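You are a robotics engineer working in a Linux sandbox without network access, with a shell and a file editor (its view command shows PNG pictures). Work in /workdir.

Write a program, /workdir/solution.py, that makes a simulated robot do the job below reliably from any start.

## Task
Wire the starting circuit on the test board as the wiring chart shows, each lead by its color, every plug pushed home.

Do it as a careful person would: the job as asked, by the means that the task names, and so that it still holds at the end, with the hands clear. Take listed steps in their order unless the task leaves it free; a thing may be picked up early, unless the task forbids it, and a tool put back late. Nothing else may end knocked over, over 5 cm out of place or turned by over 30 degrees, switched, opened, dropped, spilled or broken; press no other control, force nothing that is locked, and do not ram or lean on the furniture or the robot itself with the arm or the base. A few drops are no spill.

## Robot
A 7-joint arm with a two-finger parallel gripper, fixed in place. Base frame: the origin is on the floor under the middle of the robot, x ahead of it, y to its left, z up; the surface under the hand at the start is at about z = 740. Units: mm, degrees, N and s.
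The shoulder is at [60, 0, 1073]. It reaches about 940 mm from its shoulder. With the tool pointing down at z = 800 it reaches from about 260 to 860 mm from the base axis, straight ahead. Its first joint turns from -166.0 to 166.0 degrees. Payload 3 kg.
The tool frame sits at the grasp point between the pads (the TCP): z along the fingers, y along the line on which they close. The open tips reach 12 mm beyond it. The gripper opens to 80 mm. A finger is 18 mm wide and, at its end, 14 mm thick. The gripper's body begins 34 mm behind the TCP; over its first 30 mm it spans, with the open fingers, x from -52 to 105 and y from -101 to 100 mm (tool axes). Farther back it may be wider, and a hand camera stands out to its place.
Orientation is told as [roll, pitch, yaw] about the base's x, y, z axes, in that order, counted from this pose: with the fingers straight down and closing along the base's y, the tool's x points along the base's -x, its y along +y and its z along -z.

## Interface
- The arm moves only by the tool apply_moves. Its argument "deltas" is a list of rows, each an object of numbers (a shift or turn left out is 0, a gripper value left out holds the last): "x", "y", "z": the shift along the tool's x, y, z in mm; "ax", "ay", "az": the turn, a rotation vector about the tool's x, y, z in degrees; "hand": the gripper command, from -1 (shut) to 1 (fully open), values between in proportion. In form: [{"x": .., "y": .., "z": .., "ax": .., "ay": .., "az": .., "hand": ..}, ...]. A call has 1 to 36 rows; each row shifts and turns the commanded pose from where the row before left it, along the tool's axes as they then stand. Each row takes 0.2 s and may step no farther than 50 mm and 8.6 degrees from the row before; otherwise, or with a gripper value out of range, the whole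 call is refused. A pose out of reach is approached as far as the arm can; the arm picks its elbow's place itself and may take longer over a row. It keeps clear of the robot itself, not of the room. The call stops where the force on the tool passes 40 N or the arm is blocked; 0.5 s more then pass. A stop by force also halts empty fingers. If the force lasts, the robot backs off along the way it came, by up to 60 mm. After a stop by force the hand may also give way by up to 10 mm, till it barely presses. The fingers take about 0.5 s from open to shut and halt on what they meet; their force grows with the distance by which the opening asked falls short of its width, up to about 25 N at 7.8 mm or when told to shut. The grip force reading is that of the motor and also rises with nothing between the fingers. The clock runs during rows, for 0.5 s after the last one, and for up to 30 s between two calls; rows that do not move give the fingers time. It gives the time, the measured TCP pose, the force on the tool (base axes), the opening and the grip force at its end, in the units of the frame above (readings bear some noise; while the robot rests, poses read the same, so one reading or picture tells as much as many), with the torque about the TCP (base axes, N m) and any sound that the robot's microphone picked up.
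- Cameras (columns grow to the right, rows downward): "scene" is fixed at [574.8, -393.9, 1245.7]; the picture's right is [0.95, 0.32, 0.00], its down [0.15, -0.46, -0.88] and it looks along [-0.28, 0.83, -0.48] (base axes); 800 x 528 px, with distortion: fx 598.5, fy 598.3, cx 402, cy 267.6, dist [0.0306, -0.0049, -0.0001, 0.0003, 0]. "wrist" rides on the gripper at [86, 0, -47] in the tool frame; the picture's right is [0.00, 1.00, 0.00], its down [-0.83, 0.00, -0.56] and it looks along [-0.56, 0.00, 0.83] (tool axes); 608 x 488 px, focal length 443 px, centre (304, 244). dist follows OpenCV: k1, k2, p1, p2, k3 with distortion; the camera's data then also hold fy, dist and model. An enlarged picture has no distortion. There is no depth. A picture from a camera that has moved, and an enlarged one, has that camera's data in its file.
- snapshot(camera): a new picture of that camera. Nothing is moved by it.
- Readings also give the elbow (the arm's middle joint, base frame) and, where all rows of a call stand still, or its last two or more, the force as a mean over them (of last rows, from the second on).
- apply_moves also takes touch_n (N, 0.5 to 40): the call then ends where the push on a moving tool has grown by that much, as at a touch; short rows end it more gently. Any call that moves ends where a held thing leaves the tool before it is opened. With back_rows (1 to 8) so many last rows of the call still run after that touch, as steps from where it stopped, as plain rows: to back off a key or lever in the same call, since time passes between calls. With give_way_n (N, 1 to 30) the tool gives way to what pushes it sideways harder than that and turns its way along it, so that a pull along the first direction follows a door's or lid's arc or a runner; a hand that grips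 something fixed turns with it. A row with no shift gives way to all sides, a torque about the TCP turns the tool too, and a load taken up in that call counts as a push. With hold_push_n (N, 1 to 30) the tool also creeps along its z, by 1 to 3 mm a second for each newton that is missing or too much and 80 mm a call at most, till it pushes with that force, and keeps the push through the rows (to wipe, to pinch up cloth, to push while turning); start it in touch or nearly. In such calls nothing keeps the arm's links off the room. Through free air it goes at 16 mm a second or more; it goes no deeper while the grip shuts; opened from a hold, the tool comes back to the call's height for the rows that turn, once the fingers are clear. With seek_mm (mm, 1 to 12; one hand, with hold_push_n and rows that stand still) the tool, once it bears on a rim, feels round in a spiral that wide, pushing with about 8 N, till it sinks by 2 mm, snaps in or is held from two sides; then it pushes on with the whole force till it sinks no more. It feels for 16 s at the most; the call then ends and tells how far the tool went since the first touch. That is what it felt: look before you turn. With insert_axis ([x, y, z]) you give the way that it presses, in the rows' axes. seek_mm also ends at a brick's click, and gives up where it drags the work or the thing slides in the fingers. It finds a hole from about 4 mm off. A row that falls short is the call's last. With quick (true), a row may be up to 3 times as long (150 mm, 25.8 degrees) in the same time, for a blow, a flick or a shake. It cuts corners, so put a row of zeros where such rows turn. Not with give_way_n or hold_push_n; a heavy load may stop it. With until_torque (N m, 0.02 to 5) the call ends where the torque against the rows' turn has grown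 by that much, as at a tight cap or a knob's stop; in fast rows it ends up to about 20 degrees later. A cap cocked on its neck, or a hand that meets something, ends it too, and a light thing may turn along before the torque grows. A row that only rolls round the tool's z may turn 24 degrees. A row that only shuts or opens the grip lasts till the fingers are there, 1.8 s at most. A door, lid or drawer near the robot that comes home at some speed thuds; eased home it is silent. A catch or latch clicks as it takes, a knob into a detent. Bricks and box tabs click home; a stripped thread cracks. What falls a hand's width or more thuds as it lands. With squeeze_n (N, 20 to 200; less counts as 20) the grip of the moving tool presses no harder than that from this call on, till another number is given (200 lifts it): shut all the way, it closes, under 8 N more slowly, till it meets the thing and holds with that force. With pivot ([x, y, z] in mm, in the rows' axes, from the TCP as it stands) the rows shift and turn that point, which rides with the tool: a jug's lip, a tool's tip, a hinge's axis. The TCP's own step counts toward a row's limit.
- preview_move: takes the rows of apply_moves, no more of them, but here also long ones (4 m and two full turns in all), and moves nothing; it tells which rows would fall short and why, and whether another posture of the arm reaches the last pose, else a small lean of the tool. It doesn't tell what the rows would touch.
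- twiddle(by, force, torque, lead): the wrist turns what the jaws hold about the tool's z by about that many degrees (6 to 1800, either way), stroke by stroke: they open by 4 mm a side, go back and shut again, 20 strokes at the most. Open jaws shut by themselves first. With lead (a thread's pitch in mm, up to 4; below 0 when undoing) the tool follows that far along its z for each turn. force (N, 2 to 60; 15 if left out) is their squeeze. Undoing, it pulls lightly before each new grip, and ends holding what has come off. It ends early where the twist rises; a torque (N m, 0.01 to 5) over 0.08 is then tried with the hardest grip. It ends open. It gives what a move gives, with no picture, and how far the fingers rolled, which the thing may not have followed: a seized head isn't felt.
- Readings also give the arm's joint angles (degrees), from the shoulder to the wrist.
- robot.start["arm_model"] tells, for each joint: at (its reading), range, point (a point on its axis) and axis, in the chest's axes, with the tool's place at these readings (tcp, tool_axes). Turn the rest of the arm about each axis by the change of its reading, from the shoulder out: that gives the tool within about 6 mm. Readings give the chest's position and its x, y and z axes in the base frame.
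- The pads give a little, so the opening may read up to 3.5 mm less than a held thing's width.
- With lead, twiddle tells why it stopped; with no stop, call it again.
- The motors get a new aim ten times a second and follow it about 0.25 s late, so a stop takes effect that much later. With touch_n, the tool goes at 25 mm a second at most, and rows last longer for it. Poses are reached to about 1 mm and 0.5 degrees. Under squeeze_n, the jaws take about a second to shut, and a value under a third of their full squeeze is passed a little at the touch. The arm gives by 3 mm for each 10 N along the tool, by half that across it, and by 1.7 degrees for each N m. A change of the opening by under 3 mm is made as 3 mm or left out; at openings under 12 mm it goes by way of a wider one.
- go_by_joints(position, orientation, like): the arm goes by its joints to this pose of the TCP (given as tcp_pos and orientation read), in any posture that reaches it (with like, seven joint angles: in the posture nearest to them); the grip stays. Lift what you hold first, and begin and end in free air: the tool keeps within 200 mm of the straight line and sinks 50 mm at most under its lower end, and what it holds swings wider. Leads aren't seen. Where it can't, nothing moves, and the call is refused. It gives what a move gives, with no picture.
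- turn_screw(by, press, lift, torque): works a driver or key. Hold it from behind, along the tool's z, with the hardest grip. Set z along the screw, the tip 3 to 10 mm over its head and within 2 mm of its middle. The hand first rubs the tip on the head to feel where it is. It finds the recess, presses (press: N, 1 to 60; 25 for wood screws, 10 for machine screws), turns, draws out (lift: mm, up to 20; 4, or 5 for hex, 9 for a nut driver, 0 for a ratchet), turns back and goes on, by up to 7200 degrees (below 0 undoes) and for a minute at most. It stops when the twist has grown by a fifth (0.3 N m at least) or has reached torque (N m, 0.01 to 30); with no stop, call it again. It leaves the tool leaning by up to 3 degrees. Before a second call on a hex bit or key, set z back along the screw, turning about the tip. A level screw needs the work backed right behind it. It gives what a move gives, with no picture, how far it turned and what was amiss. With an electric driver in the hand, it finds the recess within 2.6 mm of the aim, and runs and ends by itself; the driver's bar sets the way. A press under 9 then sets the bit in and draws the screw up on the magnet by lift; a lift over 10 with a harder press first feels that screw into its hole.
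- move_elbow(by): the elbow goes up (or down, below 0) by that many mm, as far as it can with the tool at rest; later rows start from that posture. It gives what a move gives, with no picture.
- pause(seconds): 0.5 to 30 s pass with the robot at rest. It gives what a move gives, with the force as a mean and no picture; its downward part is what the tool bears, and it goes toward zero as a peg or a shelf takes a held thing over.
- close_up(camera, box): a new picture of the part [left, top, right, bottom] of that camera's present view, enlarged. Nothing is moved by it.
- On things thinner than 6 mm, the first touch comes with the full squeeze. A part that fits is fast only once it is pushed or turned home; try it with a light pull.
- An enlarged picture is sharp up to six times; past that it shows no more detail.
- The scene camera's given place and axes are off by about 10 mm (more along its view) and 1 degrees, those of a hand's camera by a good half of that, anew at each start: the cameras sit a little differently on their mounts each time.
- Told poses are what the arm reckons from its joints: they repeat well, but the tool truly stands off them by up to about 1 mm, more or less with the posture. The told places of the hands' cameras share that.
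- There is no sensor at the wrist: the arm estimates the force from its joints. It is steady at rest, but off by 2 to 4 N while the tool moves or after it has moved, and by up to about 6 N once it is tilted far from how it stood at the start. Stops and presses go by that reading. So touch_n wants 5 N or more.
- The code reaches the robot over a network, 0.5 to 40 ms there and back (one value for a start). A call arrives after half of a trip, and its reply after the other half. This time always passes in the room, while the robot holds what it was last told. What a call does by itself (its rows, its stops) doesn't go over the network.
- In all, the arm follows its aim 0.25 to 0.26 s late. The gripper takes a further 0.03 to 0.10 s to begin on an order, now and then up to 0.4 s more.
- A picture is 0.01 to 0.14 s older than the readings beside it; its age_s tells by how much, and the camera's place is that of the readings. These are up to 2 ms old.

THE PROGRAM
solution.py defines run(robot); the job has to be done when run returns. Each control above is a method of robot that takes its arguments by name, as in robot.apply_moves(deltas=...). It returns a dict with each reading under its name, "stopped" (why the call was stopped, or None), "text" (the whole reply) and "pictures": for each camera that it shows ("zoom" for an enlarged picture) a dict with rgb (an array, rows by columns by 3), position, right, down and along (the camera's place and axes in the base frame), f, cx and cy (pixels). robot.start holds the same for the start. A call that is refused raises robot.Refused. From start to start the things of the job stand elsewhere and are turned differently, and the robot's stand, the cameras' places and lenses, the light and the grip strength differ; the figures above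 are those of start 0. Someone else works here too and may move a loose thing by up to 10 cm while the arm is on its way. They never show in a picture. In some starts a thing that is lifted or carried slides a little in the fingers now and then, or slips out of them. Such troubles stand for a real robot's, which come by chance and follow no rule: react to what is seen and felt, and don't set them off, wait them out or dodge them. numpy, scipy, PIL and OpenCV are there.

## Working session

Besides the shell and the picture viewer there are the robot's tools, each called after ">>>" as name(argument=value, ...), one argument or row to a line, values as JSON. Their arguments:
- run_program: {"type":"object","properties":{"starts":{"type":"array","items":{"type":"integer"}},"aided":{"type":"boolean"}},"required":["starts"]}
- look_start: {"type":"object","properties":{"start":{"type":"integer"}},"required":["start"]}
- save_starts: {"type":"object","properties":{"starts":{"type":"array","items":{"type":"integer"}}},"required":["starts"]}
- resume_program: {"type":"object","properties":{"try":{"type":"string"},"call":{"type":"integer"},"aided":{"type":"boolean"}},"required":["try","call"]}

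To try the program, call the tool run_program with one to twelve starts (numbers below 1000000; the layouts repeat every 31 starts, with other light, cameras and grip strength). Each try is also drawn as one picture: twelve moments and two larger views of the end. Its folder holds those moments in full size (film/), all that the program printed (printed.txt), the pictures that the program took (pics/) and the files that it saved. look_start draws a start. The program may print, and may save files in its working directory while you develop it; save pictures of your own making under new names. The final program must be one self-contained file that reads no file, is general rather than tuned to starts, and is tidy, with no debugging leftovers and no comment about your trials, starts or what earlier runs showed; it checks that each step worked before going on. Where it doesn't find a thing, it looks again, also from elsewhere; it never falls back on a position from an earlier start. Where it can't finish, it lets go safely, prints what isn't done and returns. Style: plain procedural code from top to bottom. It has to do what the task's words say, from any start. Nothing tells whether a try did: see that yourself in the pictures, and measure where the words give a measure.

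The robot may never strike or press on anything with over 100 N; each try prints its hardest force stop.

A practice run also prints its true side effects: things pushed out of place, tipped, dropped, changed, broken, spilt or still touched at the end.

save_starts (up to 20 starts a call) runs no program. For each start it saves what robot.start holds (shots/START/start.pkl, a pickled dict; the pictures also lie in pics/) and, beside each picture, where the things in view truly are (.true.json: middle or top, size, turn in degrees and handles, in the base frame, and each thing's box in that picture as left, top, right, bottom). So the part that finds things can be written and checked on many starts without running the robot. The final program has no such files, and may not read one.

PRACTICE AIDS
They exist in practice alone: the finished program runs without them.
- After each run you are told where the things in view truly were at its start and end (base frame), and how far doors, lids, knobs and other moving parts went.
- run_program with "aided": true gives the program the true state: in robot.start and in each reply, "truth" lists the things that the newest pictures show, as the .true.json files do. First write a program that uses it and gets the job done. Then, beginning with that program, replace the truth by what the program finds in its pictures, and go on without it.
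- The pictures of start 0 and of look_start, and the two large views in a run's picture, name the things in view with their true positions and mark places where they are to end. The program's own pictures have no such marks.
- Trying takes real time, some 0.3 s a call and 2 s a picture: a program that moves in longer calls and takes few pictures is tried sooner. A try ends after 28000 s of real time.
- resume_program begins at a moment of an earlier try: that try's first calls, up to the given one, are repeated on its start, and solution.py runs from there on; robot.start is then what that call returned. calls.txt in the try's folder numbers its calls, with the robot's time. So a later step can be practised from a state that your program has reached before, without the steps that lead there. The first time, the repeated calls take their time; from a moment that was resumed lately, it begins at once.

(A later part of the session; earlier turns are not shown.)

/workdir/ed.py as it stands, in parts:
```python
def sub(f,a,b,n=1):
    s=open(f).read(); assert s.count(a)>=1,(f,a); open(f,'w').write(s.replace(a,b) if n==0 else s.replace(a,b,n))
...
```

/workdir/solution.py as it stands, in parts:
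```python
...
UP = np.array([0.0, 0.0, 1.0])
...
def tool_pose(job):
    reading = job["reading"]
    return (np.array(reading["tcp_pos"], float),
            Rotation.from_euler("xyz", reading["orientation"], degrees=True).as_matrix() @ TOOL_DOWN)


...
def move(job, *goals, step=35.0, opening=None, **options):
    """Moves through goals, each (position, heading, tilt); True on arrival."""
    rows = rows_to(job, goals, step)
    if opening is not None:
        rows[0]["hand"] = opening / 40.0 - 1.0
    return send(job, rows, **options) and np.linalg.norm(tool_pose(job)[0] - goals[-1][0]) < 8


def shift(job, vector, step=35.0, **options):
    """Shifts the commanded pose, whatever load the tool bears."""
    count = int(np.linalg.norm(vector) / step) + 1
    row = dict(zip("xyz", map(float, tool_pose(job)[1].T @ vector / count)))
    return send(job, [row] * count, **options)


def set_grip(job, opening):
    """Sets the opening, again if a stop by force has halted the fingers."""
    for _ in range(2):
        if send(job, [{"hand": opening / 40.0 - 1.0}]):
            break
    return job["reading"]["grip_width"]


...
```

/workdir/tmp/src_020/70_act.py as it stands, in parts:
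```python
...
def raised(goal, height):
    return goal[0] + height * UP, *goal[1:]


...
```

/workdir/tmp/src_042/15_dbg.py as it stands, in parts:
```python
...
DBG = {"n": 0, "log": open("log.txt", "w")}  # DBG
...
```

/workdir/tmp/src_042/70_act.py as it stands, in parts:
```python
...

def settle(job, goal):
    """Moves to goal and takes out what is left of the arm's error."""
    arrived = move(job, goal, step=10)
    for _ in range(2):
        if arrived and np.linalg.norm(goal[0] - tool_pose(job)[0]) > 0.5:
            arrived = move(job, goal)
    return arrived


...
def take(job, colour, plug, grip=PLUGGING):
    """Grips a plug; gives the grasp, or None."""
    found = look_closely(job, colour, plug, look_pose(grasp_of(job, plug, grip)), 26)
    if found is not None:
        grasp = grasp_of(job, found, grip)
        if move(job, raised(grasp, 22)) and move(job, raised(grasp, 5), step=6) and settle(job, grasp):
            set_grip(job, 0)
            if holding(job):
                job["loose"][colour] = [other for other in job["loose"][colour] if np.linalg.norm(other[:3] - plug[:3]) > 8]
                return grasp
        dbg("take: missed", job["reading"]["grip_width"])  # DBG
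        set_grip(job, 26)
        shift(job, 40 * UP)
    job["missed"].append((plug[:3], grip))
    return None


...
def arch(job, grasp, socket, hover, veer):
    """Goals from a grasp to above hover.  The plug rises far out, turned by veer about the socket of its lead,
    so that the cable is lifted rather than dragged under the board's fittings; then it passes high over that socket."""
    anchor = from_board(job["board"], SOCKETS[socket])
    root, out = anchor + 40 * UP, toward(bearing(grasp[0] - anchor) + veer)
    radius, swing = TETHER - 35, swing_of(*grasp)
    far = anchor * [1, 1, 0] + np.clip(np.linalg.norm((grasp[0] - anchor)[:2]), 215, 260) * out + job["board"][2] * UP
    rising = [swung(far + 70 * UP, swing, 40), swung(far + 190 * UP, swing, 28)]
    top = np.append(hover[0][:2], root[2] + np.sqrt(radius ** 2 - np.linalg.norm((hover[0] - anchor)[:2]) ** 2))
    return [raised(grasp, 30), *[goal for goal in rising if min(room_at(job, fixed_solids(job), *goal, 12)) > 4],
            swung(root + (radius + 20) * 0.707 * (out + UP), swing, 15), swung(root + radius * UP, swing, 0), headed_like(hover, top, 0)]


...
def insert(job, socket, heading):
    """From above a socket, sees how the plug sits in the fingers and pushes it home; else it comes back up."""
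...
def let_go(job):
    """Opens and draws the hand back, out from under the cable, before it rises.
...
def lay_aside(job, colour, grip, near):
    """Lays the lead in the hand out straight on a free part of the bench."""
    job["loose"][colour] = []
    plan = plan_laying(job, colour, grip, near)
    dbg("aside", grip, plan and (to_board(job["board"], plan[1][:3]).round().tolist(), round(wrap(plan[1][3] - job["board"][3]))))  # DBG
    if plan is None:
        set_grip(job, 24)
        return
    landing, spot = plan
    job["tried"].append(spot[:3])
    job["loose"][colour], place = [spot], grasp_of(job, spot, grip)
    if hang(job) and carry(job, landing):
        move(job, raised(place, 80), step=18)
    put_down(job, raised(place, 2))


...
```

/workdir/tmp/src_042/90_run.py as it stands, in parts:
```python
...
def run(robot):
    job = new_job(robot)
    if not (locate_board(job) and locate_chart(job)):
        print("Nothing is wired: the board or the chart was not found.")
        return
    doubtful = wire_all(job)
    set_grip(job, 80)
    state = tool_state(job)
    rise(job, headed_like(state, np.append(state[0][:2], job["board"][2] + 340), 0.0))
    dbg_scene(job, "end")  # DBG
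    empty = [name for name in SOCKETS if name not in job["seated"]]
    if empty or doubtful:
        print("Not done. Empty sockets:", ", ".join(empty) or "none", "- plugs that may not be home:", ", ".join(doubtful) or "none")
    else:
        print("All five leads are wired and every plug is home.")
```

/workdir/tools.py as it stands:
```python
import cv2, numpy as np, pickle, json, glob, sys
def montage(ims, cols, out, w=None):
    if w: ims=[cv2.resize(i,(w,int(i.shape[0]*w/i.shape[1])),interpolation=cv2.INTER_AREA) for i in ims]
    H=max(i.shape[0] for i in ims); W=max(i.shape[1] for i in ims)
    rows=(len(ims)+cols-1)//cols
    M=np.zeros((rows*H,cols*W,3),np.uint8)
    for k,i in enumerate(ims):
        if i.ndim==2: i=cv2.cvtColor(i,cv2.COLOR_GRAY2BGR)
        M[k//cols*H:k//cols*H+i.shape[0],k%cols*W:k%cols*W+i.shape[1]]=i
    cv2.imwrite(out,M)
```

>>> run_program(
  starts=[62,63,64,65,66,67,68,69,70,71],
)

```text
start 62: the program ran to its end; ended at 1071 s after 754 calls; force stops 0; side effects: none; picture: runs/042_start62/film.png
truly, at the start (base frame, mm): red jumper lead middle [216.0, 677.0, 743.0]; red bullet plug middle [90.0, 661.0, 746.0], turned -73.0 degrees; red bullet plug middle [103.0, 619.0, 746.0], turned -73.0 degrees; white jumper lead middle [599.0, 184.0, 743.0]; white bullet plug middle [499.0, 105.0, 746.0], turned -42.0 degrees; white bullet plug middle [532.0, 76.0, 746.0], turned -42.0 degrees; yellow jumper lead middle [178.0, 534.0, 743.0]; yellow bullet plug middle [61.0, 489.0, 746.0], turned -63.0 degrees; yellow bullet plug middle [81.0, 450.0, 746.0], turned -63.0 degrees; green jumper lead middle [90.0, 575.0, 743.0]; green bullet plug middle [-38.0, 577.0, 746.0], turned -81.0 degrees; green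 bullet plug middle [-31.0, 534.0, 746.0], turned -81.0 degrees; black jumper lead middle [534.0, 309.0, 743.0]; black bullet plug middle [447.0, 214.0, 746.0], turned -28.0 degrees; black bullet plug middle [486.0, 193.0, 746.0], turned -28.0 degrees; wiring chart middle [547.0, 558.0, 873.0], turned -43.0 degrees
truly, at the end (base frame, mm): red jumper lead middle [247.0, 408.0, 879.0]; red bullet plug middle [283.0, 504.0, 813.0], turned -70.0 degrees; red bullet plug middle [207.0, 452.0, 791.0], turned 155.0 degrees; white jumper lead middle [263.0, 325.0, 806.0]; white bullet plug middle [366.0, 293.0, 791.0], turned -20.0 degrees; white bullet plug middle [237.0, 422.0, 791.0], turned 179.0 degrees; yellow jumper lead middle [365.0, 312.0, 831.0]; yellow bullet plug middle [395.0, 264.0, 791.0], turned 0.0 degrees; yellow bullet plug middle [286.0, 373.0, 791.0], turned -49.0 degrees; green jumper lead middle [351.0, 294.0, 820.0]; green bullet plug middle [403.0, 383.0, 797.0], turned 16.0 degrees; green bullet plug middle [316.0, 343.0, 791.0], turned 145.0 degrees; black jumper lead middle [381.0, 380.0, 832.0]; black bullet plug middle [313.0, 474.0, 813.0], turned 20.0 degrees; black bullet plug middle [433.0, 354.0, 797.0], turned 110.0 degrees; wiring chart middle [547.0, 558.0, 873.0], turned -43.0 degrees
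All five leads are wired and every plug is home.

start 63: the program ran to its end; ended at 1269 s after 881 calls; force stops 0; side effects: none; picture: runs/042_start63/film.png
truly, at the start (base frame, mm): red jumper lead middle [425.0, -129.0, 743.0]; red bullet plug middle [351.0, -25.0, 746.0], turned -135.0 degrees; red bullet plug middle [320.0, -56.0, 746.0], turned -135.0 degrees; white jumper lead middle [159.0, -682.0, 743.0]; white bullet plug middle [110.0, -564.0, 746.0], turned -148.0 degrees; white bullet plug middle [73.0, -588.0, 746.0], turned -148.0 degrees; yellow jumper lead middle [389.0, -221.0, 787.0]; yellow bullet plug middle [332.0, -123.0, 746.0], turned -139.0 degrees; yellow bullet plug middle [299.0, -152.0, 746.0], turned -139.0 degrees; green jumper lead middle [789.0, -41.0, 743.0]; green bullet plug middle [667.0, -5.0, 746.0], turned -97.0 degrees; green bullet plug middle [662.0, -48.0, 746.0], turned -97.0 degrees; black jumper lead middle [82.0, -471.0, 743.0]; black bullet plug middle [68.0, -344.0, 746.0], turned -164.0 degrees; black bullet plug middle [26.0, -357.0, 746.0], turned -164.0 degrees; wiring chart middle [516.0, -564.0, 873.0], turned -151.0 degrees
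truly, at the end (base frame, mm): red jumper lead middle [332.0, -258.0, 853.0]; red bullet plug middle [433.0, -283.0, 813.0], turned -135.0 degrees; red bullet plug middle [381.0, -207.0, 791.0], turned 65.0 degrees; white jumper lead middle [278.0, -259.0, 809.0]; white bullet plug middle [351.0, -237.0, 791.0], turned 3.0 degrees; white bullet plug middle [223.0, -366.0, 791.0], turned 76.0 degrees; yellow jumper lead middle [236.0, -398.0, 809.0]; yellow bullet plug middle [302.0, -287.0, 791.0], turned 40.0 degrees; yellow bullet plug middle [193.0, -395.0, 791.0], turned 166.0 degrees; green jumper lead middle [268.0, -300.0, 808.0]; green bullet plug middle [272.0, -316.0, 791.0], turned -36.0 degrees; green bullet plug middle [312.0, -403.0, 797.0], turned -130.0 degrees; black jumper lead middle [299.0, -332.0, 859.0]; black bullet plug middle [403.0, -313.0, 813.0], turned -120.0 degrees; black bullet plug middle [283.0, -433.0, 797.0], turned 60.0 degrees; wiring chart middle [516.0, -564.0, 873.0], turned -151.0 degrees
All five leads are wired and every plug is home.

start 64: the program ran to its end; ended at 977 s after 673 calls; force stops 0; side effects: none; picture: runs/042_start64/film.png
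truly, at the start (base frame, mm): red jumper lead middle [197.0, 455.0, 751.0]; red bullet plug middle [84.0, 403.0, 746.0], turned -57.0 degrees; red bullet plug middle [108.0, 366.0, 746.0], turned -57.0 degrees; white jumper lead middle [644.0, 136.0, 743.0]; white bullet plug middle [545.0, 55.0, 746.0], turned -41.0 degrees; white bullet plug middle [579.0, 26.0, 746.0], turned -41.0 degrees; yellow jumper lead middle [230.0, 599.0, 743.0]; yellow bullet plug middle [151.0, 498.0, 746.0], turned -28.0 degrees; yellow bullet plug middle [190.0, 477.0, 746.0], turned -28.0 degrees; green jumper lead middle [61.0, 634.0, 743.0]; green bullet plug middle [-31.0, 545.0, 746.0], turned -36.0 degrees; green bullet plug middle [4.0, 519.0, 746.0], turned -36.0 degrees; black jumper lead middle [653.0, 272.0, 743.0]; black bullet plug middle [553.0, 193.0, 746.0], turned -42.0 degrees; black bullet plug middle [586.0, 163.0, 746.0], turned -42.0 degrees
truly, at the end (base frame, mm): red jumper lead middle [281.0, 371.0, 841.0]; red bullet plug middle [243.0, 417.0, 791.0], turned 155.0 degrees; red bullet plug middle [318.0, 468.0, 813.0], turned -139.0 degrees; white jumper lead middle [313.0, 318.0, 815.0]; white bullet plug middle [401.0, 258.0, 791.0], turned -24.0 degrees; white bullet plug middle [272.0, 387.0, 791.0], turned -89.0 degrees; yellow jumper lead middle [329.0, 250.0, 818.0]; yellow bullet plug middle [431.0, 228.0, 791.0], turned 96.0 degrees; yellow bullet plug middle [322.0, 337.0, 791.0], turned -140.0 degrees; green jumper lead middle [386.0, 265.0, 814.0]; green bullet plug middle [438.0, 348.0, 797.0], turned -10.0 degrees; green bullet plug middle [351.0, 308.0, 791.0], turned 145.0 degrees; black jumper lead middle [371.0, 342.0, 847.0];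 black bullet plug middle [348.0, 439.0, 813.0], turned 61.0 degrees; black bullet plug middle [468.0, 318.0, 797.0], turned 80.0 degrees; wiring chart middle [552.0, 548.0, 873.0], turned -53.0 degrees
All five leads are wired and every plug is home.

start 65: the program ran to its end; ended at 1039 s after 703 calls; force stops 0; side effects: none; picture: runs/042_start65/film.png
truly, at the start (base frame, mm): red jumper lead middle [127.0, 642.0, 743.0]; red bullet plug middle [22.0, 569.0, 746.0], turned -45.0 degrees; red bullet plug middle [53.0, 538.0, 746.0], turned -45.0 degrees; white jumper lead middle [549.0, 168.0, 743.0]; white bullet plug middle [430.0, 121.0, 746.0], turned -59.0 degrees; white bullet plug middle [453.0, 84.0, 746.0], turned -59.0 degrees; yellow jumper lead middle [231.0, 586.0, 743.0]; yellow bullet plug middle [113.0, 537.0, 746.0], turned -58.0 degrees; yellow bullet plug middle [136.0, 500.0, 746.0], turned -58.0 degrees; green jumper lead middle [201.0, 737.0, 743.0]; green bullet plug middle [79.0, 709.0, 746.0], turned -73.0 degrees; green bullet plug middle [92.0, 667.0, 746.0], turned -73.0 degrees; black jumper lead middle [443.0, 225.0, 743.0]; black bullet plug middle [340.0, 215.0, 746.0], turned -10.0 degrees; black bullet plug middle [384.0, 207.0, 746.0], turned -10.0 degrees; wiring chart middle [497.0, 669.0, 873.0], turned -46.0 degrees
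truly, at the end (base frame, mm): red jumper lead middle [231.0, 548.0, 834.0]; red bullet plug middle [318.0, 539.0, 813.0], turned 16.0 degrees; red bullet plug middle [243.0, 487.0, 791.0], turned 155.0 degrees; white jumper lead middle [313.0, 376.0, 802.0]; white bullet plug middle [401.0, 329.0, 791.0], turned -25.0 degrees; white bullet plug middle [272.0, 457.0, 791.0], turned -90.0 degrees; yellow jumper lead middle [331.0, 328.0, 801.0]; yellow bullet plug middle [431.0, 299.0, 791.0], turned 66.0 degrees; yellow bullet plug middle [322.0, 408.0, 791.0], turned -140.0 degrees; green jumper lead middle [364.0, 357.0, 815.0]; green bullet plug middle [438.0, 419.0, 797.0], turned 165.0 degrees; green bullet plug middle [351.0, 378.0, 791.0], turned -125.0 degrees; black jumper lead middle [437.0, 439.0, 815.0]; black bullet plug middle [468.0, 389.0, 797.0], turned 105.0 degrees; black bullet plug middle [348.0, 509.0, 813.0], turned -75.0 degrees; wiring chart middle [497.0, 669.0, 873.0], turned -46.0 degrees
All five leads are wired and every plug is home.

start 66: the program ran to its end; ended at 1210 s after 831 calls; force stops 1, the hardest at 40 N; side effects: none; picture: runs/042_start66/film.png
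truly, at the start (base frame, mm): red jumper lead middle [271.0, 618.0, 743.0]; red bullet plug middle [204.0, 509.0, 746.0], turned -21.0 degrees; red bullet plug middle [246.0, 494.0, 746.0], turned -24.0 degrees; white jumper lead middle [802.0, 85.0, 743.0]; white bullet plug middle [682.0, 41.0, 746.0], turned -60.0 degrees; white bullet plug middle [705.0, 3.0, 746.0], turned -60.0 degrees; yellow jumper lead middle [243.0, 491.0, 743.0]; yellow bullet plug middle [170.0, 387.0, 746.0], turned -25.0 degrees; yellow bullet plug middle [210.0, 368.0, 746.0], turned -25.0 degrees; green jumper lead middle [90.0, 573.0, 743.0]; green bullet plug middle [17.0, 469.0, 746.0], turned -25.0 degrees; green bullet plug middle [57.0, 450.0, 746.0], turned -25.0 degrees; black jumper lead middle [715.0, 205.0, 743.0]; black bullet plug middle [600.0, 150.0, 746.0], turned -54.0 degrees; black bullet plug middle [626.0, 114.0, 746.0], turned -54.0 degrees
truly, at the end (base frame, mm): red jumper lead middle [356.0, 300.0, 836.0]; red bullet plug middle [313.0, 346.0, 791.0], turned 155.0 degrees; red bullet plug middle [389.0, 398.0, 813.0], turned -134.0 degrees; white jumper lead middle [460.0, 297.0, 828.0]; white bullet plug middle [343.0, 316.0, 791.0], turned 0.0 degrees; white bullet plug middle [472.0, 187.0, 791.0], turned -25.0 degrees; yellow jumper lead middle [408.0, 221.0, 829.0]; yellow bullet plug middle [501.0, 158.0, 791.0], turned -24.0 degrees; yellow bullet plug middle [392.0, 267.0, 791.0], turned -140.0 degrees; green jumper lead middle [435.0, 224.0, 805.0]; green bullet plug middle [422.0, 237.0, 791.0], turned -32.0 degrees; green bullet plug middle [509.0, 277.0, 797.0], turned 105.0 degrees; black jumper lead middle [445.0, 263.0, 831.0]; black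 bullet plug middle [419.0, 368.0, 813.0], turned 135.0 degrees; black bullet plug middle [539.0, 248.0, 797.0], turned 144.0 degrees; wiring chart middle [620.0, 525.0, 873.0], turned -54.0 degrees
All five leads are wired and every plug is home.

start 67: the program ran to its end; ended at 1008 s after 685 calls; force stops 0; side effects: none; picture: runs/042_start67/film.png
truly, at the start (base frame, mm): red jumper lead middle [382.0, -164.0, 760.0]; red bullet plug middle [352.0, -43.0, 746.0], turned -153.0 degrees; red bullet plug middle [312.0, -63.0, 746.0], turned -153.0 degrees; white jumper lead middle [43.0, -593.0, 743.0]; white bullet plug middle [-10.0, -477.0, 746.0], turned -145.0 degrees; white bullet plug middle [-46.0, -502.0, 746.0], turned -145.0 degrees; yellow jumper lead middle [490.0, -199.0, 743.0]; yellow bullet plug middle [459.0, -78.0, 746.0], turned -160.0 degrees; yellow bullet plug middle [417.0, -93.0, 746.0], turned -160.0 degrees; green jumper lead middle [630.0, -176.0, 743.0]; green bullet plug middle [616.0, -49.0, 746.0], turned -164.0 degrees; green bullet plug middle [574.0, -61.0, 746.0], turned -164.0 degrees; black jumper lead middle [162.0, -473.0, 743.0]; black bullet plug middle [99.0, -362.0, 746.0], turned -140.0 degrees; black bullet plug middle [65.0, -390.0, 746.0], turned -140.0 degrees
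truly, at the end (base frame, mm): red jumper lead middle [353.0, -226.0, 897.0]; red bullet plug middle [433.0, -283.0, 813.0], turned -50.0 degrees; red bullet plug middle [381.0, -207.0, 791.0], turned 64.0 degrees; white jumper lead middle [292.0, -293.0, 810.0]; white bullet plug middle [223.0, -366.0, 791.0], turned -115.0 degrees; white bullet plug middle [351.0, -237.0, 791.0], turned 180.0 degrees; yellow jumper lead middle [222.0, -299.0, 800.0]; yellow bullet plug middle [193.0, -395.0, 791.0], turned -105.0 degrees; yellow bullet plug middle [302.0, -287.0, 791.0], turned 130.0 degrees; green jumper lead middle [232.0, -349.0, 808.0]; green bullet plug middle [272.0, -316.0, 791.0], turned -35.0 degrees; green bullet plug middle [312.0, -403.0, 797.0], turned 69.0 degrees; black jumper lead middle [303.0, -334.0, 847.0]; black bullet plug middle [403.0, -313.0, 813.0], turned -30.0 degrees; black bullet plug middle [283.0, -433.0, 797.0], turned 10.0 degrees; wiring chart middle [558.0, -492.0, 873.0], turned -144.0 degrees
All five leads are wired and every plug is home.

start 68: the program ran to its end; ended at 1060 s after 726 calls; force stops 0; side effects: none; picture: runs/042_start68/film.png
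truly, at the start (base frame, mm): red jumper lead middle [461.0, 319.0, 749.0]; red bullet plug middle [362.0, 390.0, 746.0], turned -118.0 degrees; red bullet plug middle [342.0, 351.0, 746.0], turned -118.0 degrees; white jumper lead middle [473.0, -397.0, 743.0]; white bullet plug middle [371.0, -319.0, 746.0], turned -117.0 degrees; white bullet plug middle [351.0, -358.0, 746.0], turned -117.0 degrees; yellow jumper lead middle [537.0, 317.0, 743.0]; yellow bullet plug middle [409.0, 313.0, 746.0], turned -78.0 degrees; yellow bullet plug middle [418.0, 270.0, 746.0], turned -78.0 degrees; green jumper lead middle [549.0, 414.0, 743.0]; green bullet plug middle [421.0, 404.0, 746.0], turned -76.0 degrees; green bullet plug middle [432.0, 362.0, 746.0], turned -76.0 degrees; black jumper lead middle [403.0, -170.0, 743.0]; black bullet plug middle [303.0, -88.0, 746.0], turned -111.0 degrees; black bullet plug middle [287.0, -129.0, 746.0], turned -111.0 degrees; wiring chart middle [730.0, 68.0, 873.0], turned -92.0 degrees
truly, at the end (base frame, mm): red jumper lead middle [415.0, 151.0, 901.0]; red bullet plug middle [506.0, 156.0, 813.0], turned -106.0 degrees; red bullet plug middle [416.0, 173.0, 791.0], turned 110.0 degrees; white jumper lead middle [373.0, 40.0, 800.0]; white bullet plug middle [416.0, -51.0, 791.0], turned -35.0 degrees; white bullet plug middle [416.0, 131.0, 790.0], turned -136.0 degrees; yellow jumper lead middle [359.0, -2.0, 800.0]; yellow bullet plug middle [416.0, -93.0, 791.0], turned 40.0 degrees; yellow bullet plug middle [416.0, 61.0, 791.0], turned 175.0 degrees; green jumper lead middle [420.0, 47.0, 808.0]; green bullet plug middle [506.0, -14.0, 797.0], turned 120.0 degrees; green bullet plug middle [416.0, 19.0, 791.0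], turned -80.0 degrees; black jumper lead middle [463.0, 23.0, 843.0]; black bullet plug middle [506.0, 114.0, 813.0], turned -75.0 degrees; black bullet plug middle [506.0, -56.0, 797.0], turned -32.0 degrees; wiring chart middle [730.0, 68.0, 873.0], turned -92.0 degrees
All five leads are wired and every plug is home.

start 69: the program ran to its end; ended at 1118 s after 772 calls; force stops 0; side effects: none; picture: runs/042_start69/film.png
truly, at the start (base frame, mm): red jumper lead middle [396.0, 105.0, 743.0]; red bullet plug middle [279.0, 155.0, 746.0], turned -103.0 degrees; red bullet plug middle [269.0, 112.0, 746.0], turned -103.0 degrees; white jumper lead middle [551.0, -440.0, 743.0]; white bullet plug middle [425.0, -437.0, 746.0], turned -82.0 degrees; white bullet plug middle [430.0, -480.0, 746.0], turned -78.0 degrees; yellow jumper lead middle [551.0, 87.0, 743.0]; yellow bullet plug middle [440.0, 147.0, 746.0], turned -113.0 degrees; yellow bullet plug middle [423.0, 106.0, 746.0], turned -113.0 degrees; green jumper lead middle [463.0, 298.0, 743.0]; green bullet plug middle [341.0, 334.0, 746.0], turned -96.0 degrees; green bullet plug middle [336.0, 291.0, 746.0], turned -96.0 degrees; black jumper lead middle [585.0, -374.0, 743.0]; black bullet plug middle [457.0, -346.0, 746.0], turned -96.0 degrees; black bullet plug middle [464.0, -378.0, 746.0], turned -101.0 degrees; wiring chart middle [723.0, -77.0, 873.0], turned -100.0 degrees
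truly, at the end (base frame, mm): red jumper lead middle [406.0, -34.0, 834.0]; red bullet plug middle [506.0, 6.0, 813.0], turned -95.0 degrees; red bullet plug middle [416.0, 23.0, 791.0], turned 109.0 degrees; white jumper lead middle [381.0, -109.0, 810.0]; white bullet plug middle [416.0, -201.0, 791.0], turned 34.0 degrees; white bullet plug middle [416.0, -19.0, 791.0], turned -45.0 degrees; yellow jumper lead middle [368.0, -154.0, 817.0]; yellow bullet plug middle [416.0, -243.0, 791.0], turned 50.0 degrees; yellow bullet plug middle [416.0, -89.0, 791.0], turned -95.0 degrees; green jumper lead middle [411.0, -187.0, 815.0]; green bullet plug middle [506.0, -164.0, 797.0], turned -59.0 degrees; green bullet plug middle [416.0, -131.0, 791.0], turned 100.0 degrees; black jumper lead middle [456.0, -98.0, 850.0]; black bullet plug middle [506.0, -36.0, 813.0], turned 15.0 degrees; black bullet plug middle [506.0, -206.0, 797.0], turned 40.0 degrees; wiring chart middle [723.0, -77.0, 873.0], turned -100.0 degrees
All five leads are wired and every plug is home.

start 70: the program ran to its end; ended at 1204 s after 887 calls; force stops 0; side effects: none; picture: runs/042_start70/film.png
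truly, at the start (base frame, mm): red jumper lead middle [234.0, 595.0, 743.0]; red bullet plug middle [107.0, 582.0, 746.0], turned -77.0 degrees; red bullet plug middle [120.0, 541.0, 746.0], turned -73.0 degrees; white jumper lead middle [705.0, 225.0, 743.0]; white bullet plug middle [594.0, 162.0, 746.0], turned -51.0 degrees; white bullet plug middle [621.0, 128.0, 746.0], turned -51.0 degrees; yellow jumper lead middle [225.0, 523.0, 744.0]; yellow bullet plug middle [145.0, 422.0, 746.0], turned -29.0 degrees; yellow bullet plug middle [185.0, 403.0, 746.0], turned -30.0 degrees; green jumper lead middle [110.0, 576.0, 743.0]; green bullet plug middle [-17.0, 573.0, 746.0], turned -79.0 degrees; green bullet plug middle [-9.0, 530.0, 746.0], turned -79.0 degrees; black jumper lead middle [507.0, 195.0, 743.0]; black bullet plug middle [381.0, 174.0, 746.0], turned -71.0 degrees; black bullet plug middle [396.0, 133.0, 746.0], turned -71.0 degrees
truly, at the end (base frame, mm): red jumper lead middle [321.0, 405.0, 871.0]; red bullet plug middle [354.0, 504.0, 813.0], turned -60.0 degrees; red bullet plug middle [278.0, 452.0, 791.0], turned 155.0 degrees; white jumper lead middle [348.0, 329.0, 795.0]; white bullet plug middle [436.0, 293.0, 791.0], turned -25.0 degrees; white bullet plug middle [308.0, 422.0, 791.0], turned -91.0 degrees; yellow jumper lead middle [407.0, 281.0, 801.0]; yellow bullet plug middle [466.0, 264.0, 791.0], turned 136.0 degrees; yellow bullet plug middle [357.0, 373.0, 791.0], turned -50.0 degrees; green jumper lead middle [409.0, 312.0, 809.0]; green bullet plug middle [387.0, 343.0, 791.0], turned -35.0 degrees; green bullet plug middle [474.0, 383.0, 797.0], turned 125.0 degrees; black jumper lead middle [403.0, 373.0, 847.0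]; black bullet plug middle [383.0, 474.0, 813.0], turned 60.0 degrees; black bullet plug middle [503.0, 354.0, 797.0], turned 124.0 degrees; wiring chart middle [579.0, 649.0, 873.0], turned -28.0 degrees
All five leads are wired and every plug is home.

start 71: the program ran to its end; ended at 1170 s after 813 calls; force stops 0; side effects: none; picture: runs/042_start71/film.png
truly, at the start (base frame, mm): red jumper lead middle [592.0, 256.0, 744.0]; red bullet plug middle [471.0, 277.0, 746.0], turned -90.0 degrees; red bullet plug middle [461.0, 234.0, 746.0], turned -86.0 degrees; white jumper lead middle [662.0, -354.0, 743.0]; white bullet plug middle [539.0, -390.0, 746.0], turned -64.0 degrees; white bullet plug middle [559.0, -429.0, 746.0], turned -64.0 degrees; yellow jumper lead middle [581.0, 133.0, 743.0]; yellow bullet plug middle [472.0, 173.0, 746.0], turned -120.0 degrees; yellow bullet plug middle [450.0, 135.0, 746.0], turned -120.0 degrees; green jumper lead middle [692.0, 287.0, 743.0]; green bullet plug middle [585.0, 369.0, 746.0], turned -120.0 degrees; green bullet plug middle [589.0, 338.0, 746.0], turned -134.0 degrees; black jumper lead middle [727.0, -267.0, 743.0]; black bullet plug middle [603.0, -293.0, 746.0], turned -68.0 degrees; black bullet plug middle [619.0, -334.0, 746.0], turned -68.0 degrees
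truly, at the end (base frame, mm): red jumper lead middle [576.0, -1.0, 838.0]; red bullet plug middle [656.0, 56.0, 813.0], turned -73.0 degrees; red bullet plug middle [566.0, 73.0, 791.0], turned 110.0 degrees; white jumper lead middle [622.0, -58.0, 811.0]; white bullet plug middle [566.0, 31.0, 791.0], turned -126.0 degrees; white bullet plug middle [566.0, -151.0, 791.0], turned -69.0 degrees; yellow jumper lead middle [563.0, -79.0, 814.0]; yellow bullet plug middle [566.0, -193.0, 791.0], turned 51.0 degrees; yellow bullet plug middle [566.0, -39.0, 791.0], turned -95.0 degrees; green jumper lead middle [554.0, -137.0, 817.0]; green bullet plug middle [656.0, -114.0, 797.0], turned -20.0 degrees; green bullet plug middle [566.0, -81.0, 791.0], turned 100.0 degrees; black jumper lead middle [608.0, -73.0, 851.0]; black bullet plug middle [656.0, 14.0, 813.0], turned 115.0 degrees; black bullet plug middle [656.0, -156.0, 797.0], turned 70.0 degrees; wiring chart middle [909.0, -167.0, 873.0], turned -75.0 degrees
All five leads are wired and every plug is home.
```

```bash
cd /workdir && python res.py 042
```

```text
 62  W!+1 W!+1 G..!+0 G!+0 Y!+1 Ys Y!+0 R!+1 Rjr+0 BA Bjr+0 Bjr+0 C(BRAKE OUT 2.4) C OK
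 63  Wjr+noA Wjr+noA Wjr+1 W!+1 GA G!+1 G!+0 YA Y.jr+0 Y!+0 R!+0 R!+0 B.!+0 B.!+0 C(KEY S 2.7) C OK
 64  W!+0 W..jr+0 G!+0 Gs G!+1 Y!+0 Yjr+0 R.jr+0 Rjr+0 B!+1 Bjr+0 C OK
 65  W!+1 W!+0 GA G.!+0 G!+0 YA Y!+1 Y!+1 R!+0 R.!+1 BA B..!+0 B!+2 C OK
 66  WA W!+1 W!+1 G!+1 G..!+1 Y!+1 Ys Y!+1 R!+2 R[F]m R.!+0 BA Bjr+0 B B!+1 C(BLADE OUT 1.0) C OK
 67  W!+0 W!+2 G!+1 G!+0 YA Y!+1 Yjr+0 R..!+0 Rjr+0 BA B!+1 B..!+0 C OK
 68  W!+1 Ws W!+2 G!+0 Gs G!+0 YA[thud] Y!+0 Y!+1 R!+1 R!+2 BA B.....!+0 B.!+0 C OK
 69  W!+0 W!+0 G!+1 Gs Gs Gs G!+1 YA Y!+1 Ys Ys Y!+0 R!+1 R!+0 BcA B!+0 B!+0 C OK
 70  W!+0 W!+1 G!+1 G!+1 YA Y!+1 Y..!+1 RA R!+0 R!+0 BA B!+0 B!+1 C(BRAKE OUT 1.8) C(BRAKE OUT 6.8) C OK
 71  W!+1 W..!+0[F][hook] GA G!+1 G.jr+0 YA Y.!+1 Y!+0 R!+0 R!+0 BA B!+1 B........ Bjr+0 C OK
```

```bash
cd /workdir && grep -B4 -A3 "stopped in" runs/042_start66/log.txt | grep -v "   pic" | cut -c1-170; echo ---70; grep -E "^check|pressed|from above|hooked" runs/042_start70/log.txt | cut -c1-60,130-200; echo ---63; grep -E "^hold|^probe|^regrip|^further|^plan" runs/042_start63/log.txt | head -16 | cut -c1-150; cat jams.py | head -20; python jams.py 042
```

```text
   plug red 0.9900000095367432 [-369.57, -119.21, 6.0] -178.3
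   close 0.87 [-370.31, -119.32, 5.5] -178.36 rise -0.62
   mv t=709.7 n=2 [-364.3, -119.4, 37.1] sw -121 tilt 49 F [-1.4, -1.4, -1.1] w 26.3 [63, 25, 12, 141, 105, 39, 17]  
   mv t=710.9 n=3 [-364.4, -119.0, 21.2] sw -121 tilt 49 F [0.1, -0.4, -1.5] w 26.3 [63, 28, 12, 140, 106, 39, 14]  
   mv t=711.9 n=1 [-363.5, -119.3, 15.1] sw -121 tilt 50 F [-1.8, -1.3, -2.6] w 26.3 [63, 29, 12, 140, 107, 40, 13]  stopped in row 1: the force on the tool passed its li
take: missed 26.3
   mv t=712.7 n=1 [-363.8, -119.5, 15.0] sw -121 tilt 50 F [-2.0, -1.2, -2.6] w 26.3 [63, 29, 12, 140, 107, 40, 13]  
   mv t=713.6 n=2 [-363.1, -119.5, 55.1] sw -121 tilt 50 F [-0.7, -1.4, -3.4] w 26.3 [62, 22, 13, 143, 104, 39, 19]  
---70
check 0.27 {'BRAKE IN': '0.77 0.2', 'KEY S': '0.78 -0.1', 'S82 6.8', 'BLADE IN': '0.82 -0.0', 'KEY B': '0.82 0.0', 'BATTERY +': '0.
from above BRAKE OUT 311.99 41.99 0 15.18
pressed BRAKE OUT 1.8 13.2
check 0.3 {'BRAKE IN': '0.76 0.4', 'KEY S': '0.78 -0.2', 'SO3 5.5', 'BLADE IN': '0.81 -0.2', 'KEY B': '0.82 0.1', 'BATTERY +': '0.8
from above BRAKE OUT 245.99 131.99 24 15.15
pressed BRAKE OUT 6.8 11.4
check 0.06 {'BRAKE IN': '0.76 -0.0', 'KEY S': '0.77 0.2', 'S4 -0.2', 'BLADE IN': '0.80 -0.5', 'KEY B': '0.82 0.2', 'BATTERY +': '0.
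---63
plan KEY S -65.0 175.0
hold 0.9800000190734863 [20.42, -0.3, -9.5, 8.0] low 0.9800000190734863 [20.42, -0.3, -9.5, 8.0]
probe [0.02, 0.33, 0.43] asked 19.77          [-2.2, 0.7, 21.6]
regrip -0.1
further 0.5               
plan KEY S -65.0 175.0
hold 0.9900000095367432 [20.06, -0.3, -9.5, 0.0] low 0.9900000095367432 [20.06, -0.3, -9.5, 0.0]
probe [-0.16, 0.27, 1.79] asked 18.91           [-1.5, 3.1, 25.4]
regrip 0.2
further 0.7                
plan KEY S -35.0 175.0
hold 0.9399999976158142 [20.06, -0.4, -9.5, 0.0] low 0.9399999976158142 [20.06, -0.4, -9.5, 0.0]
probe [1.3, -0.03, 1.79] asked 19.01           [-4.3, 0.0, 19.9]
regrip 0.0
further 0.7             snap   
plan BRAKE IN 30.0 15.45
# jams.py RUN : hover pictures before each jam
from tools import *
import re
ims=[]
for d in sorted(glob.glob(f'runs/{sys.argv[1]}_start*')):
    pic=0;steps=[];jam=False
    for l in open(d+'/log.txt'):
        if l.startswith('   pic'): pic=int(l.split()[1]);steps=[]
        if l.startswith('plan'): plan=l.strip()[5:].replace('SOLENOID ','')
        if l.startswith('hold'): hold=l.split('low')[0].split(' ',2)[2]
        if l.startswith('   scene') and 'hover' in l: sc=int(l.split()[1])
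        if l.startswith('   step'): steps.append('%.1f/%.1f'%tuple(map(float,l.split()[1:3])))
        if l.startswith('regrip'): jam=l.strip()
        if l.startswith('further') and jam:
            print(d[5:],plan,hold,' '.join(steps[-4:]),jam,l.strip()); jam=False
            if 'snap' in l: continue
            a=cv2.imread(d+'/s%03d.jpg'%sc); b=cv2.imread(d+'/v%03d.png'%pic); h,w=a.shape[:2]; a=a[h//8:h*7//8,w//8:w*7//8]
            im=np.hstack([cv2.resize(a,(560,360)),cv2.resize(b,(360,360))]); cv2.putText(im,d[5:]+' '+plan,(8,350),0,.7,(0,255,255),2); ims.append(im)
montage(ims[:12],2,'tmp/m1.png',w=920)
042_start62 BATTERY + 65.0 15.32 [20.1, 0.2, -9.5, 0.0]  0.1/10.2 0.7/10.5 0.3/10.4 0.6/10.5 regrip 4.1 further 0.1             snap
042_start62 GND 65.0 -25.0 [20.14, 0.1, -9.5, 0.0]  0.2/11.2 0.5/11.3 0.1/11.9 0.3/12.7 regrip 2.3 further 0.0             snap
042_start62 BATTERY - 65.0 15.33 [19.58, 0.1, -9.5, 4.0]  0.0/10.6 1.2/11.0 0.8/10.8 0.9/10.9 regrip 4.0 further 0.1             snap
042_start63 KEY S -65.0 175.0 [20.42, -0.3, -9.5, 8.0]  -1.8/9.4 0.3/11.1 -0.2/13.1 0.0/13.6 regrip -0.1 further 0.5
042_start63 KEY S -65.0 175.0 [20.06, -0.3, -9.5, 0.0]  -0.0/11.9 0.5/12.1 -0.3/12.0 -0.2/12.2 regrip 0.2 further 0.7
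042_start63 KEY S -35.0 175.0 [20.06, -0.4, -9.5, 0.0]  1.0/12.0 1.4/12.3 1.1/12.1 1.3/12.2 regrip 0.0 further 0.7             snap
042_start63 BRAKE OUT -60.0 30.0 [20.3, -0.7, -9.5, 0.0]  2.2/6.8 3.9/8.9 2.8/9.6 2.8/9.8 regrip 4.2 further 0.3            snap
042_start64 KEY S 135.0 12.28 [19.62, -0.5, -9.5, 8.0]  0.8/10.9 1.6/11.2 1.1/11.1 1.4/11.2 regrip 4.7 further 0.4             snap
042_start64 BLADE IN 85.0 15.35 [19.38, -0.3, -9.5, 6.0]  1.1/10.8 1.7/11.1 1.2/10.9 1.4/11.1 regrip 4.2 further 0.2             snap
042_start64 KEY B 110.0 -160.0 [20.14, -0.3, -9.5, 2.0]  1.0/10.8 1.6/11.2 1.1/11.0 1.4/11.2 regrip 4.7 further 0.1             snap
042_start64 BATTERY + 85.0 15.36 [19.66, -0.4, -9.5, 0.0]  1.1/10.6 1.7/10.8 1.2/10.7 1.4/10.8 regrip 4.6 further 0.1             snap
042_start64 BATTERY - 105.0 15.35 [19.7, -0.5, -9.5, 0.0]  0.7/10.3 1.1/10.6 0.7/10.5 1.0/10.6 regrip 4.7 further 0.2             snap
042_start66 GND 100.0 -5.0 [19.94, -0.0, -9.5, 0.0]  0.8/9.4 1.7/9.8 1.1/9.6 1.3/9.7 regrip 4.4 further 0.1             snap
042_start67 BLADE IN 85.0 15.35 [19.02, 0.3, -9.5, 8.0]  1.2/10.8 1.9/11.3 1.4/11.2 1.7/11.3 regrip 4.5 further 0.1             snap
042_start67 BATTERY + 85.0 15.55 [20.02, 0.2, -9.5, -2.0]  1.8/9.9 2.6/10.3 1.6/10.1 1.9/10.3 regrip 4.4 further 0.1             snap
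042_start71 COIL 70.0 15.49 [19.78, -0.9, -9.5, 0.0]  0.6/10.5 1.2/10.8 0.7/10.6 1.0/11.0 regrip 3.9 further 0.0             snap
042_start71 BATTERY - 115.0 12.97 [19.7, -1.1, -9.5, 0.0]  0.8/9.8 1.9/10.0 1.4/10.1 1.6/10.2 regrip 4.0 further 0.2             snap
```

View /workdir/tmp/m1.png

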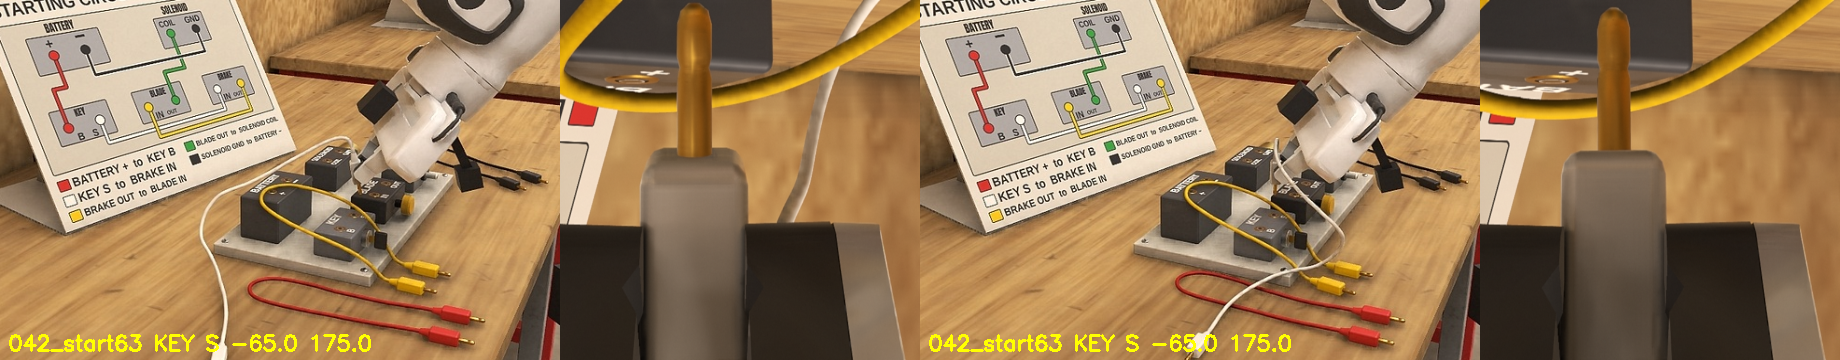

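```bash
cd /workdir && cat runs/0[2-4]*/log.txt | grep -o -E "(stopped|ended|fell short).*" | sed -E 's/[0-9.]+/N/g' | cut -c1-80 | sort | uniq -c | sort -rn | head; grep -l -E "left|leav|slip" runs/*/calls.txt runs/*/log.txt | head; grep -c "take: not" runs/0[2-4]*/log.txt | grep -v ":0"; grep -h "^hold" runs/0[34]*/log.txt | awk '{gsub(/[\[,]/,"",$3); printf "%d\n",$3+0.5}' | sort -n | uniq -c | tr '\n' ';'; awk 'length>125' solution.py | grep -v DBG | wc -l
```

```text
     48 stopped in row N: the force on the tool changed by as much as was asked; the com
     25 stopped in row N: the force on the tool passed its limit at N N (the readings ar
      3 stopped in row N: the held thing left the tool; the commanded pose is now the me
      1 stopped in row N: the arm was blocked (forearm on something outside); the comman
runs/013_start0/log.txt
runs/013_start2/log.txt
runs/015_start0/log.txt
runs/015_start2/log.txt
runs/019_start0/log.txt
runs/019_start2/log.txt
runs/021_start5/log.txt
runs/024_start6/log.txt
runs/024_start8/log.txt
runs/024_start8/log.txt:2
runs/025_start15/log.txt:1
runs/025_start17/log.txt:17
runs/025_start8/log.txt:1
runs/027_start15/log.txt:1
runs/027_start21/log.txt:1
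runs/031_start23/log.txt:2
runs/038_start32/log.txt:1
      2 15;      3 17;     28 18;    112 19;    110 20;     14 21;      3 22;      1 31;43
```

```bash
cd /workdir && for f in $(grep -l "held thing left" runs/0[2-4]*/log.txt); do echo "== $f"; grep -B5 -A6 "held thing left" $f | grep -v -e "   pic" -e "   plug" | cut -c1-150; done; grep -l "arm was blocked" runs/*/log.txt; python res.py 025 | grep "^ 17"
```

```text
== runs/021_start5/log.txt
   mv t=305.4 n=1 [286.2, -13.2, 16.2] sw 111 tilt 49 F [1.3, -0.3, -1.5] w 26.6 [-97, 37, 22, 126, -98, 57, -27]  
   mv t=306.1 n=1 [285.9, -14.0, 14.4] sw 112 tilt 49 F [0.5, 1.1, -2.0] w 26.6 [-97, 37, 22, 127, -98, 56, -26]  
   mv t=306.8 n=1 [286.3, -14.2, 16.0] sw 111 tilt 49 F [1.1, 0.6, -2.2] w 26.6 [-97, 37, 22, 127, -98, 57, -26]  
   mv t=307.7 n=1 [286.2, -14.2, 16.0] sw 111 tilt 49 F [1.1, 0.6, -2.2] w 11.2 [-97, 37, 22, 127, -98, 57, -26]  
plan BLADE OUT 100.0 12.89
   mv t=311.4 n=36 [181.6, 13.6, 274.4] sw 112 tilt 12 F [1.6, -0.8, 0.4] w 0.0 [-107, -10, 36, 138, -7, 44, -111] thud stopped in row 16: the held th
   mv t=312.1 n=1 [181.9, 13.6, 274.4] sw 112 tilt 12 F [1.6, -1.0, 0.8] w 0.0 [-107, -10, 36, 138, -7, 45, -111]  
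   mv t=312.9 n=0 [181.9, 13.6, 274.4] sw 112 tilt 12 F [1.6, -0.9, 0.9] w 0.0 [-107, -10, 36, 138, -7, 45, -111]  
   mv t=316.4 n=15 [-329.6, -44.1, 364.8] sw -38 tilt 30 F [0.8, -0.9, 0.4] w 79.8 [-114, -27, 86, 108, 33, 105, 10]  
   mv t=317.1 n=1 [-330.0, -41.2, 365.5] sw -37 tilt 30 F [-0.1, 1.0, -1.7] w 79.8 [-115, -27, 87, 108, 33, 105, 10]  
== runs/024_start6/log.txt
   mv t=308.3 n=1 [273.3, 78.0, 14.9] sw 126 tilt 49 F [-0.2, -2.4, 0.2] w 25.6 [0, 36, -19, 127, -99, 32, -22]  
   mv t=309.0 n=1 [273.9, 78.7, 15.0] sw 125 tilt 49 F [-2.5, -1.2, 1.7] w 25.6 [1, 36, -19, 127, -98, 33, -22]  
   mv t=309.8 n=1 [274.0, 78.8, 16.1] sw 126 tilt 49 F [-2.1, -0.6, 1.3] w 25.6 [0, 36, -19, 127, -99, 32, -22]  
   mv t=310.9 n=1 [274.0, 78.8, 16.0] sw 126 tilt 49 F [-2.1, -0.6, 1.1] w 11.3 [0, 36, -19, 127, -99, 32, -22]  
plan BLADE OUT 100.0 12.89
   mv t=317.0 n=32 [31.6, -4.4, 319.1] sw 164 tilt 0 F [-1.4, -0.7, 0.8] w 0.0 [14, -26, -12, 147, -6, 59, -159]  stopped in row 28: the held thing le
   mv t=317.8 n=1 [31.5, -4.5, 319.2] sw 164 tilt 0 F [-1.3, -0.4, 0.3] w 0.0 [14, -26, -12, 147, -6, 59, -159]  
   mv t=323.6 n=26 [-330.4, -41.7, 365.1] sw -41 tilt 30 F [0.0, -2.1, -0.9] w 79.9 [8, 9, 32, 103, 15, 93, 39]  
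   mv t=324.5 n=1 [-330.3, -41.6, 365.1] sw -41 tilt 30 F [0.1, -2.4, -0.1] w 79.9 [8, 9, 32, 103, 14, 93, 39]  
== runs/024_start8/log.txt
   mv t=1132.5 n=1 [-67.8, 48.7, 101.3] sw 125 tilt -41 F [-0.8, 2.9, -1.4] w 10.9 [47, 38, -1, 99, 32, 75, -147]  
   mv t=1133.2 n=1 [-67.5, 49.3, 102.1] sw 124 tilt -41 F [-0.9, 3.3, -0.8] w 10.9 [47, 38, -1, 99, 32, 74, -147]  
   mv t=1134.5 n=4 [-67.5, 49.8, 95.7] sw 124 tilt -41 F [-0.3, 2.6, -0.4] w 10.9 [47, 38, -1, 99, 33, 74, -147]  
   mv t=1135.7 n=3 [-66.1, 50.8, 94.2] sw 124 tilt -41 F [3.2, 1.5, 7.6] w 10.9 [46, 39, -1, 99, 33, 74, -147]  
   mv t=1136.8 n=3 [-64.1, 52.1, 91.8] sw 124 tilt -41 F [5.0, 0.8, 9.5] w 10.9 [46, 39, -1, 98, 33, 74, -148]  
   mv t=1137.8 n=3 [-67.7, 49.7, 81.6] sw 124 tilt -41 F [-0.7, 3.3, -0.9] w 0.0 [46, 40, -1, 99, 33, 73, -148]  stopped in row 3: the held thing left
probe [-1.65, -0.32, -3.74] asked 17.74      [-0.7, 3.3, -0.9]
   mv t=1138.6 n=1 [-67.7, 49.7, 81.6] sw 124 tilt -41 F [-0.6, 3.2, -0.5] w 0.0 [46, 40, -1, 99, 33, 73, -148]  
   mv t=1139.5 n=1 [-67.7, 49.7, 81.6] sw 124 tilt -41 F [-0.7, 3.3, -0.7] w 23.0 [46, 40, -1, 99, 33, 73, -148]  
   mv t=1142.2 n=11 [-4.6, 102.2, 175.9] sw 130 tilt -41 F [-1.0, 2.4, -1.7] w 23.0 [40, 40, -1, 82, 28, 89, -144]  
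   mv t=1143.7 n=4 [-4.7, 101.8, 220.3] sw 130 tilt -20 F [-2.1, 1.4, -1.7] w 23.0 [50, 26, -6, 97, 19, 71, -139]  
   mv t=1144.4 n=1 [-4.7, 102.4, 220.6] sw 130 tilt -20 F [-1.6, 0.9, -1.6] w 23.0 [50, 26, -6, 97, 19, 71, -139]  
runs/027_start19/log.txt
 17  W.! W! G! Gs Gj G! YA Y! Y![F][pop][F] C(BRAKE OUT 1.9)(BLADE IN None) C Y0NU[pop]jA Y! Y.! RcA RcA Rm R? R? R? R? R? R? R[F]m R? R? BA B! B! R? R? R? R? R? R? R? R? Rm R? RcA R! R! C OK
```

```bash
cd /workdir && cat > tmp/e1.py <<'EOF'
import sys; sys.path.insert(0,'.')
from ed import *
sub('src/70_act.py','''    if plan is None:
        set_grip(job, 24)
        return
''','''    if plan is None:
        shift(job, (job["board"][2] + 15 - tool_pose(job)[0][2]) * UP, step=5, touch_n=8)
        let_go(job)
        return
''')
sub('src/70_act.py','''    arrived = move(job, goal, step=10)
''','''    arrived = move(job, goal, step=step)
''')
sub('src/70_act.py','def settle(job, goal):','def settle(job, goal, step=10.0):')
sub('src/70_act.py','move(job, raised(grasp, 5), step=6) and settle(job, grasp):','move(job, raised(grasp, 5), step=6) and settle(job, grasp, 2.0):')
sub('src/70_act.py','''    top = np.append(hover[0][:2], root[2] + np.sqrt(radius ** 2 - np.linalg.norm((hover[0] - anchor)[:2]) ** 2))
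''','''    span = min(np.linalg.norm((hover[0] - anchor)[:2]), 0.9 * radius)
    top = np.append(hover[0][:2], root[2] + np.sqrt(radius ** 2 - span ** 2))
''')
sub('src/90_run.py','''    set_grip(job, 80)
''','')
EOF
python tmp/e1.py; cat > final.py <<'EOF'
# final.py : solution.py without the debugging lines
import glob,re,ast
s=''.join(open(f).read().strip('\n')+'\n\n\n' for f in sorted(glob.glob('src/*.py')) if 'dbg' not in f)
s='\n'.join(l for l in s.split('\n') if not l.endswith('# DBG')).rstrip('\n')+'\n'
assert 'dbg' not in s.lower()
t=ast.parse(s)
used={n.id for n in ast.walk(t) if isinstance(n,ast.Name) and isinstance(n.ctx,ast.Load)}
top=[n.name for n in t.body if isinstance(n,ast.FunctionDef)]+[x.id for n in t.body if isinstance(n,ast.Assign) for g in n.targets for x in ast.walk(g) if isinstance(x,ast.Name)]+[a.asname or a.name for n in t.body if isinstance(n,(ast.Import,ast.ImportFrom)) for a in n.names]
print('unused top:',[n for n in top if n not in used and n!='run'])
import builtins
for f in t.body:
    if isinstance(f,ast.FunctionDef):
        st={n.id for n in ast.walk(f) if isinstance(n,ast.Name) and isinstance(n.ctx,ast.Store)}|{a.arg for n in ast.walk(f) if isinstance(n,(ast.FunctionDef,ast.Lambda)) for a in n.args.args+[x for x in (n.args.vararg,n.args.kwarg) if x]}|{n.name for n in ast.walk(f) if isinstance(n,ast.FunctionDef) and n is not f}
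        ld={n.id for n in ast.walk(f) if isinstance(n,ast.Name) and isinstance(n.ctx,ast.Load)}
        if st-ld-{'_'}: print('unused in',f.name,st-ld-{'_'})
        if ld-st-set(top)-set(dir(builtins)): print('undefined in',f.name,ld-st-set(top)-set(dir(builtins)))
        if st&set(top): print('shadows in',f.name,st&set(top))
open('solution.py','w').write(s)
print(len(s.split('\n')),'lines;',sum(len(l)>120 for l in s.split('\n')),'over 120')
EOF
python final.py; grep -n -v "# DBG$" src/*.py | awk -F: '{l=$0; sub(/^[^:]*:[^:]*:/,"",l); if (length(l)>120) print $1":"$2}' | grep -v 15_dbg | cut -d: -f1 | uniq -c
```

```text
unused top: []
undefined in move {'opening', 'step'}
unused in measure_board {'error'}
shadows in axis_of {'rise'}
shadows in find_plugs {'fits'}
shadows in fit_plug {'rise'}
1610 lines; 59 over 120
      1 src/10_head.py
      1 src/30_board.py
      1 src/40_arm.py
      8 src/45_calib.py
     13 src/50_plugs.py
      4 src/55_hold.py
     13 src/60_plan.py
     11 src/70_act.py
      5 src/80_check.py
      2 src/90_run.py
```

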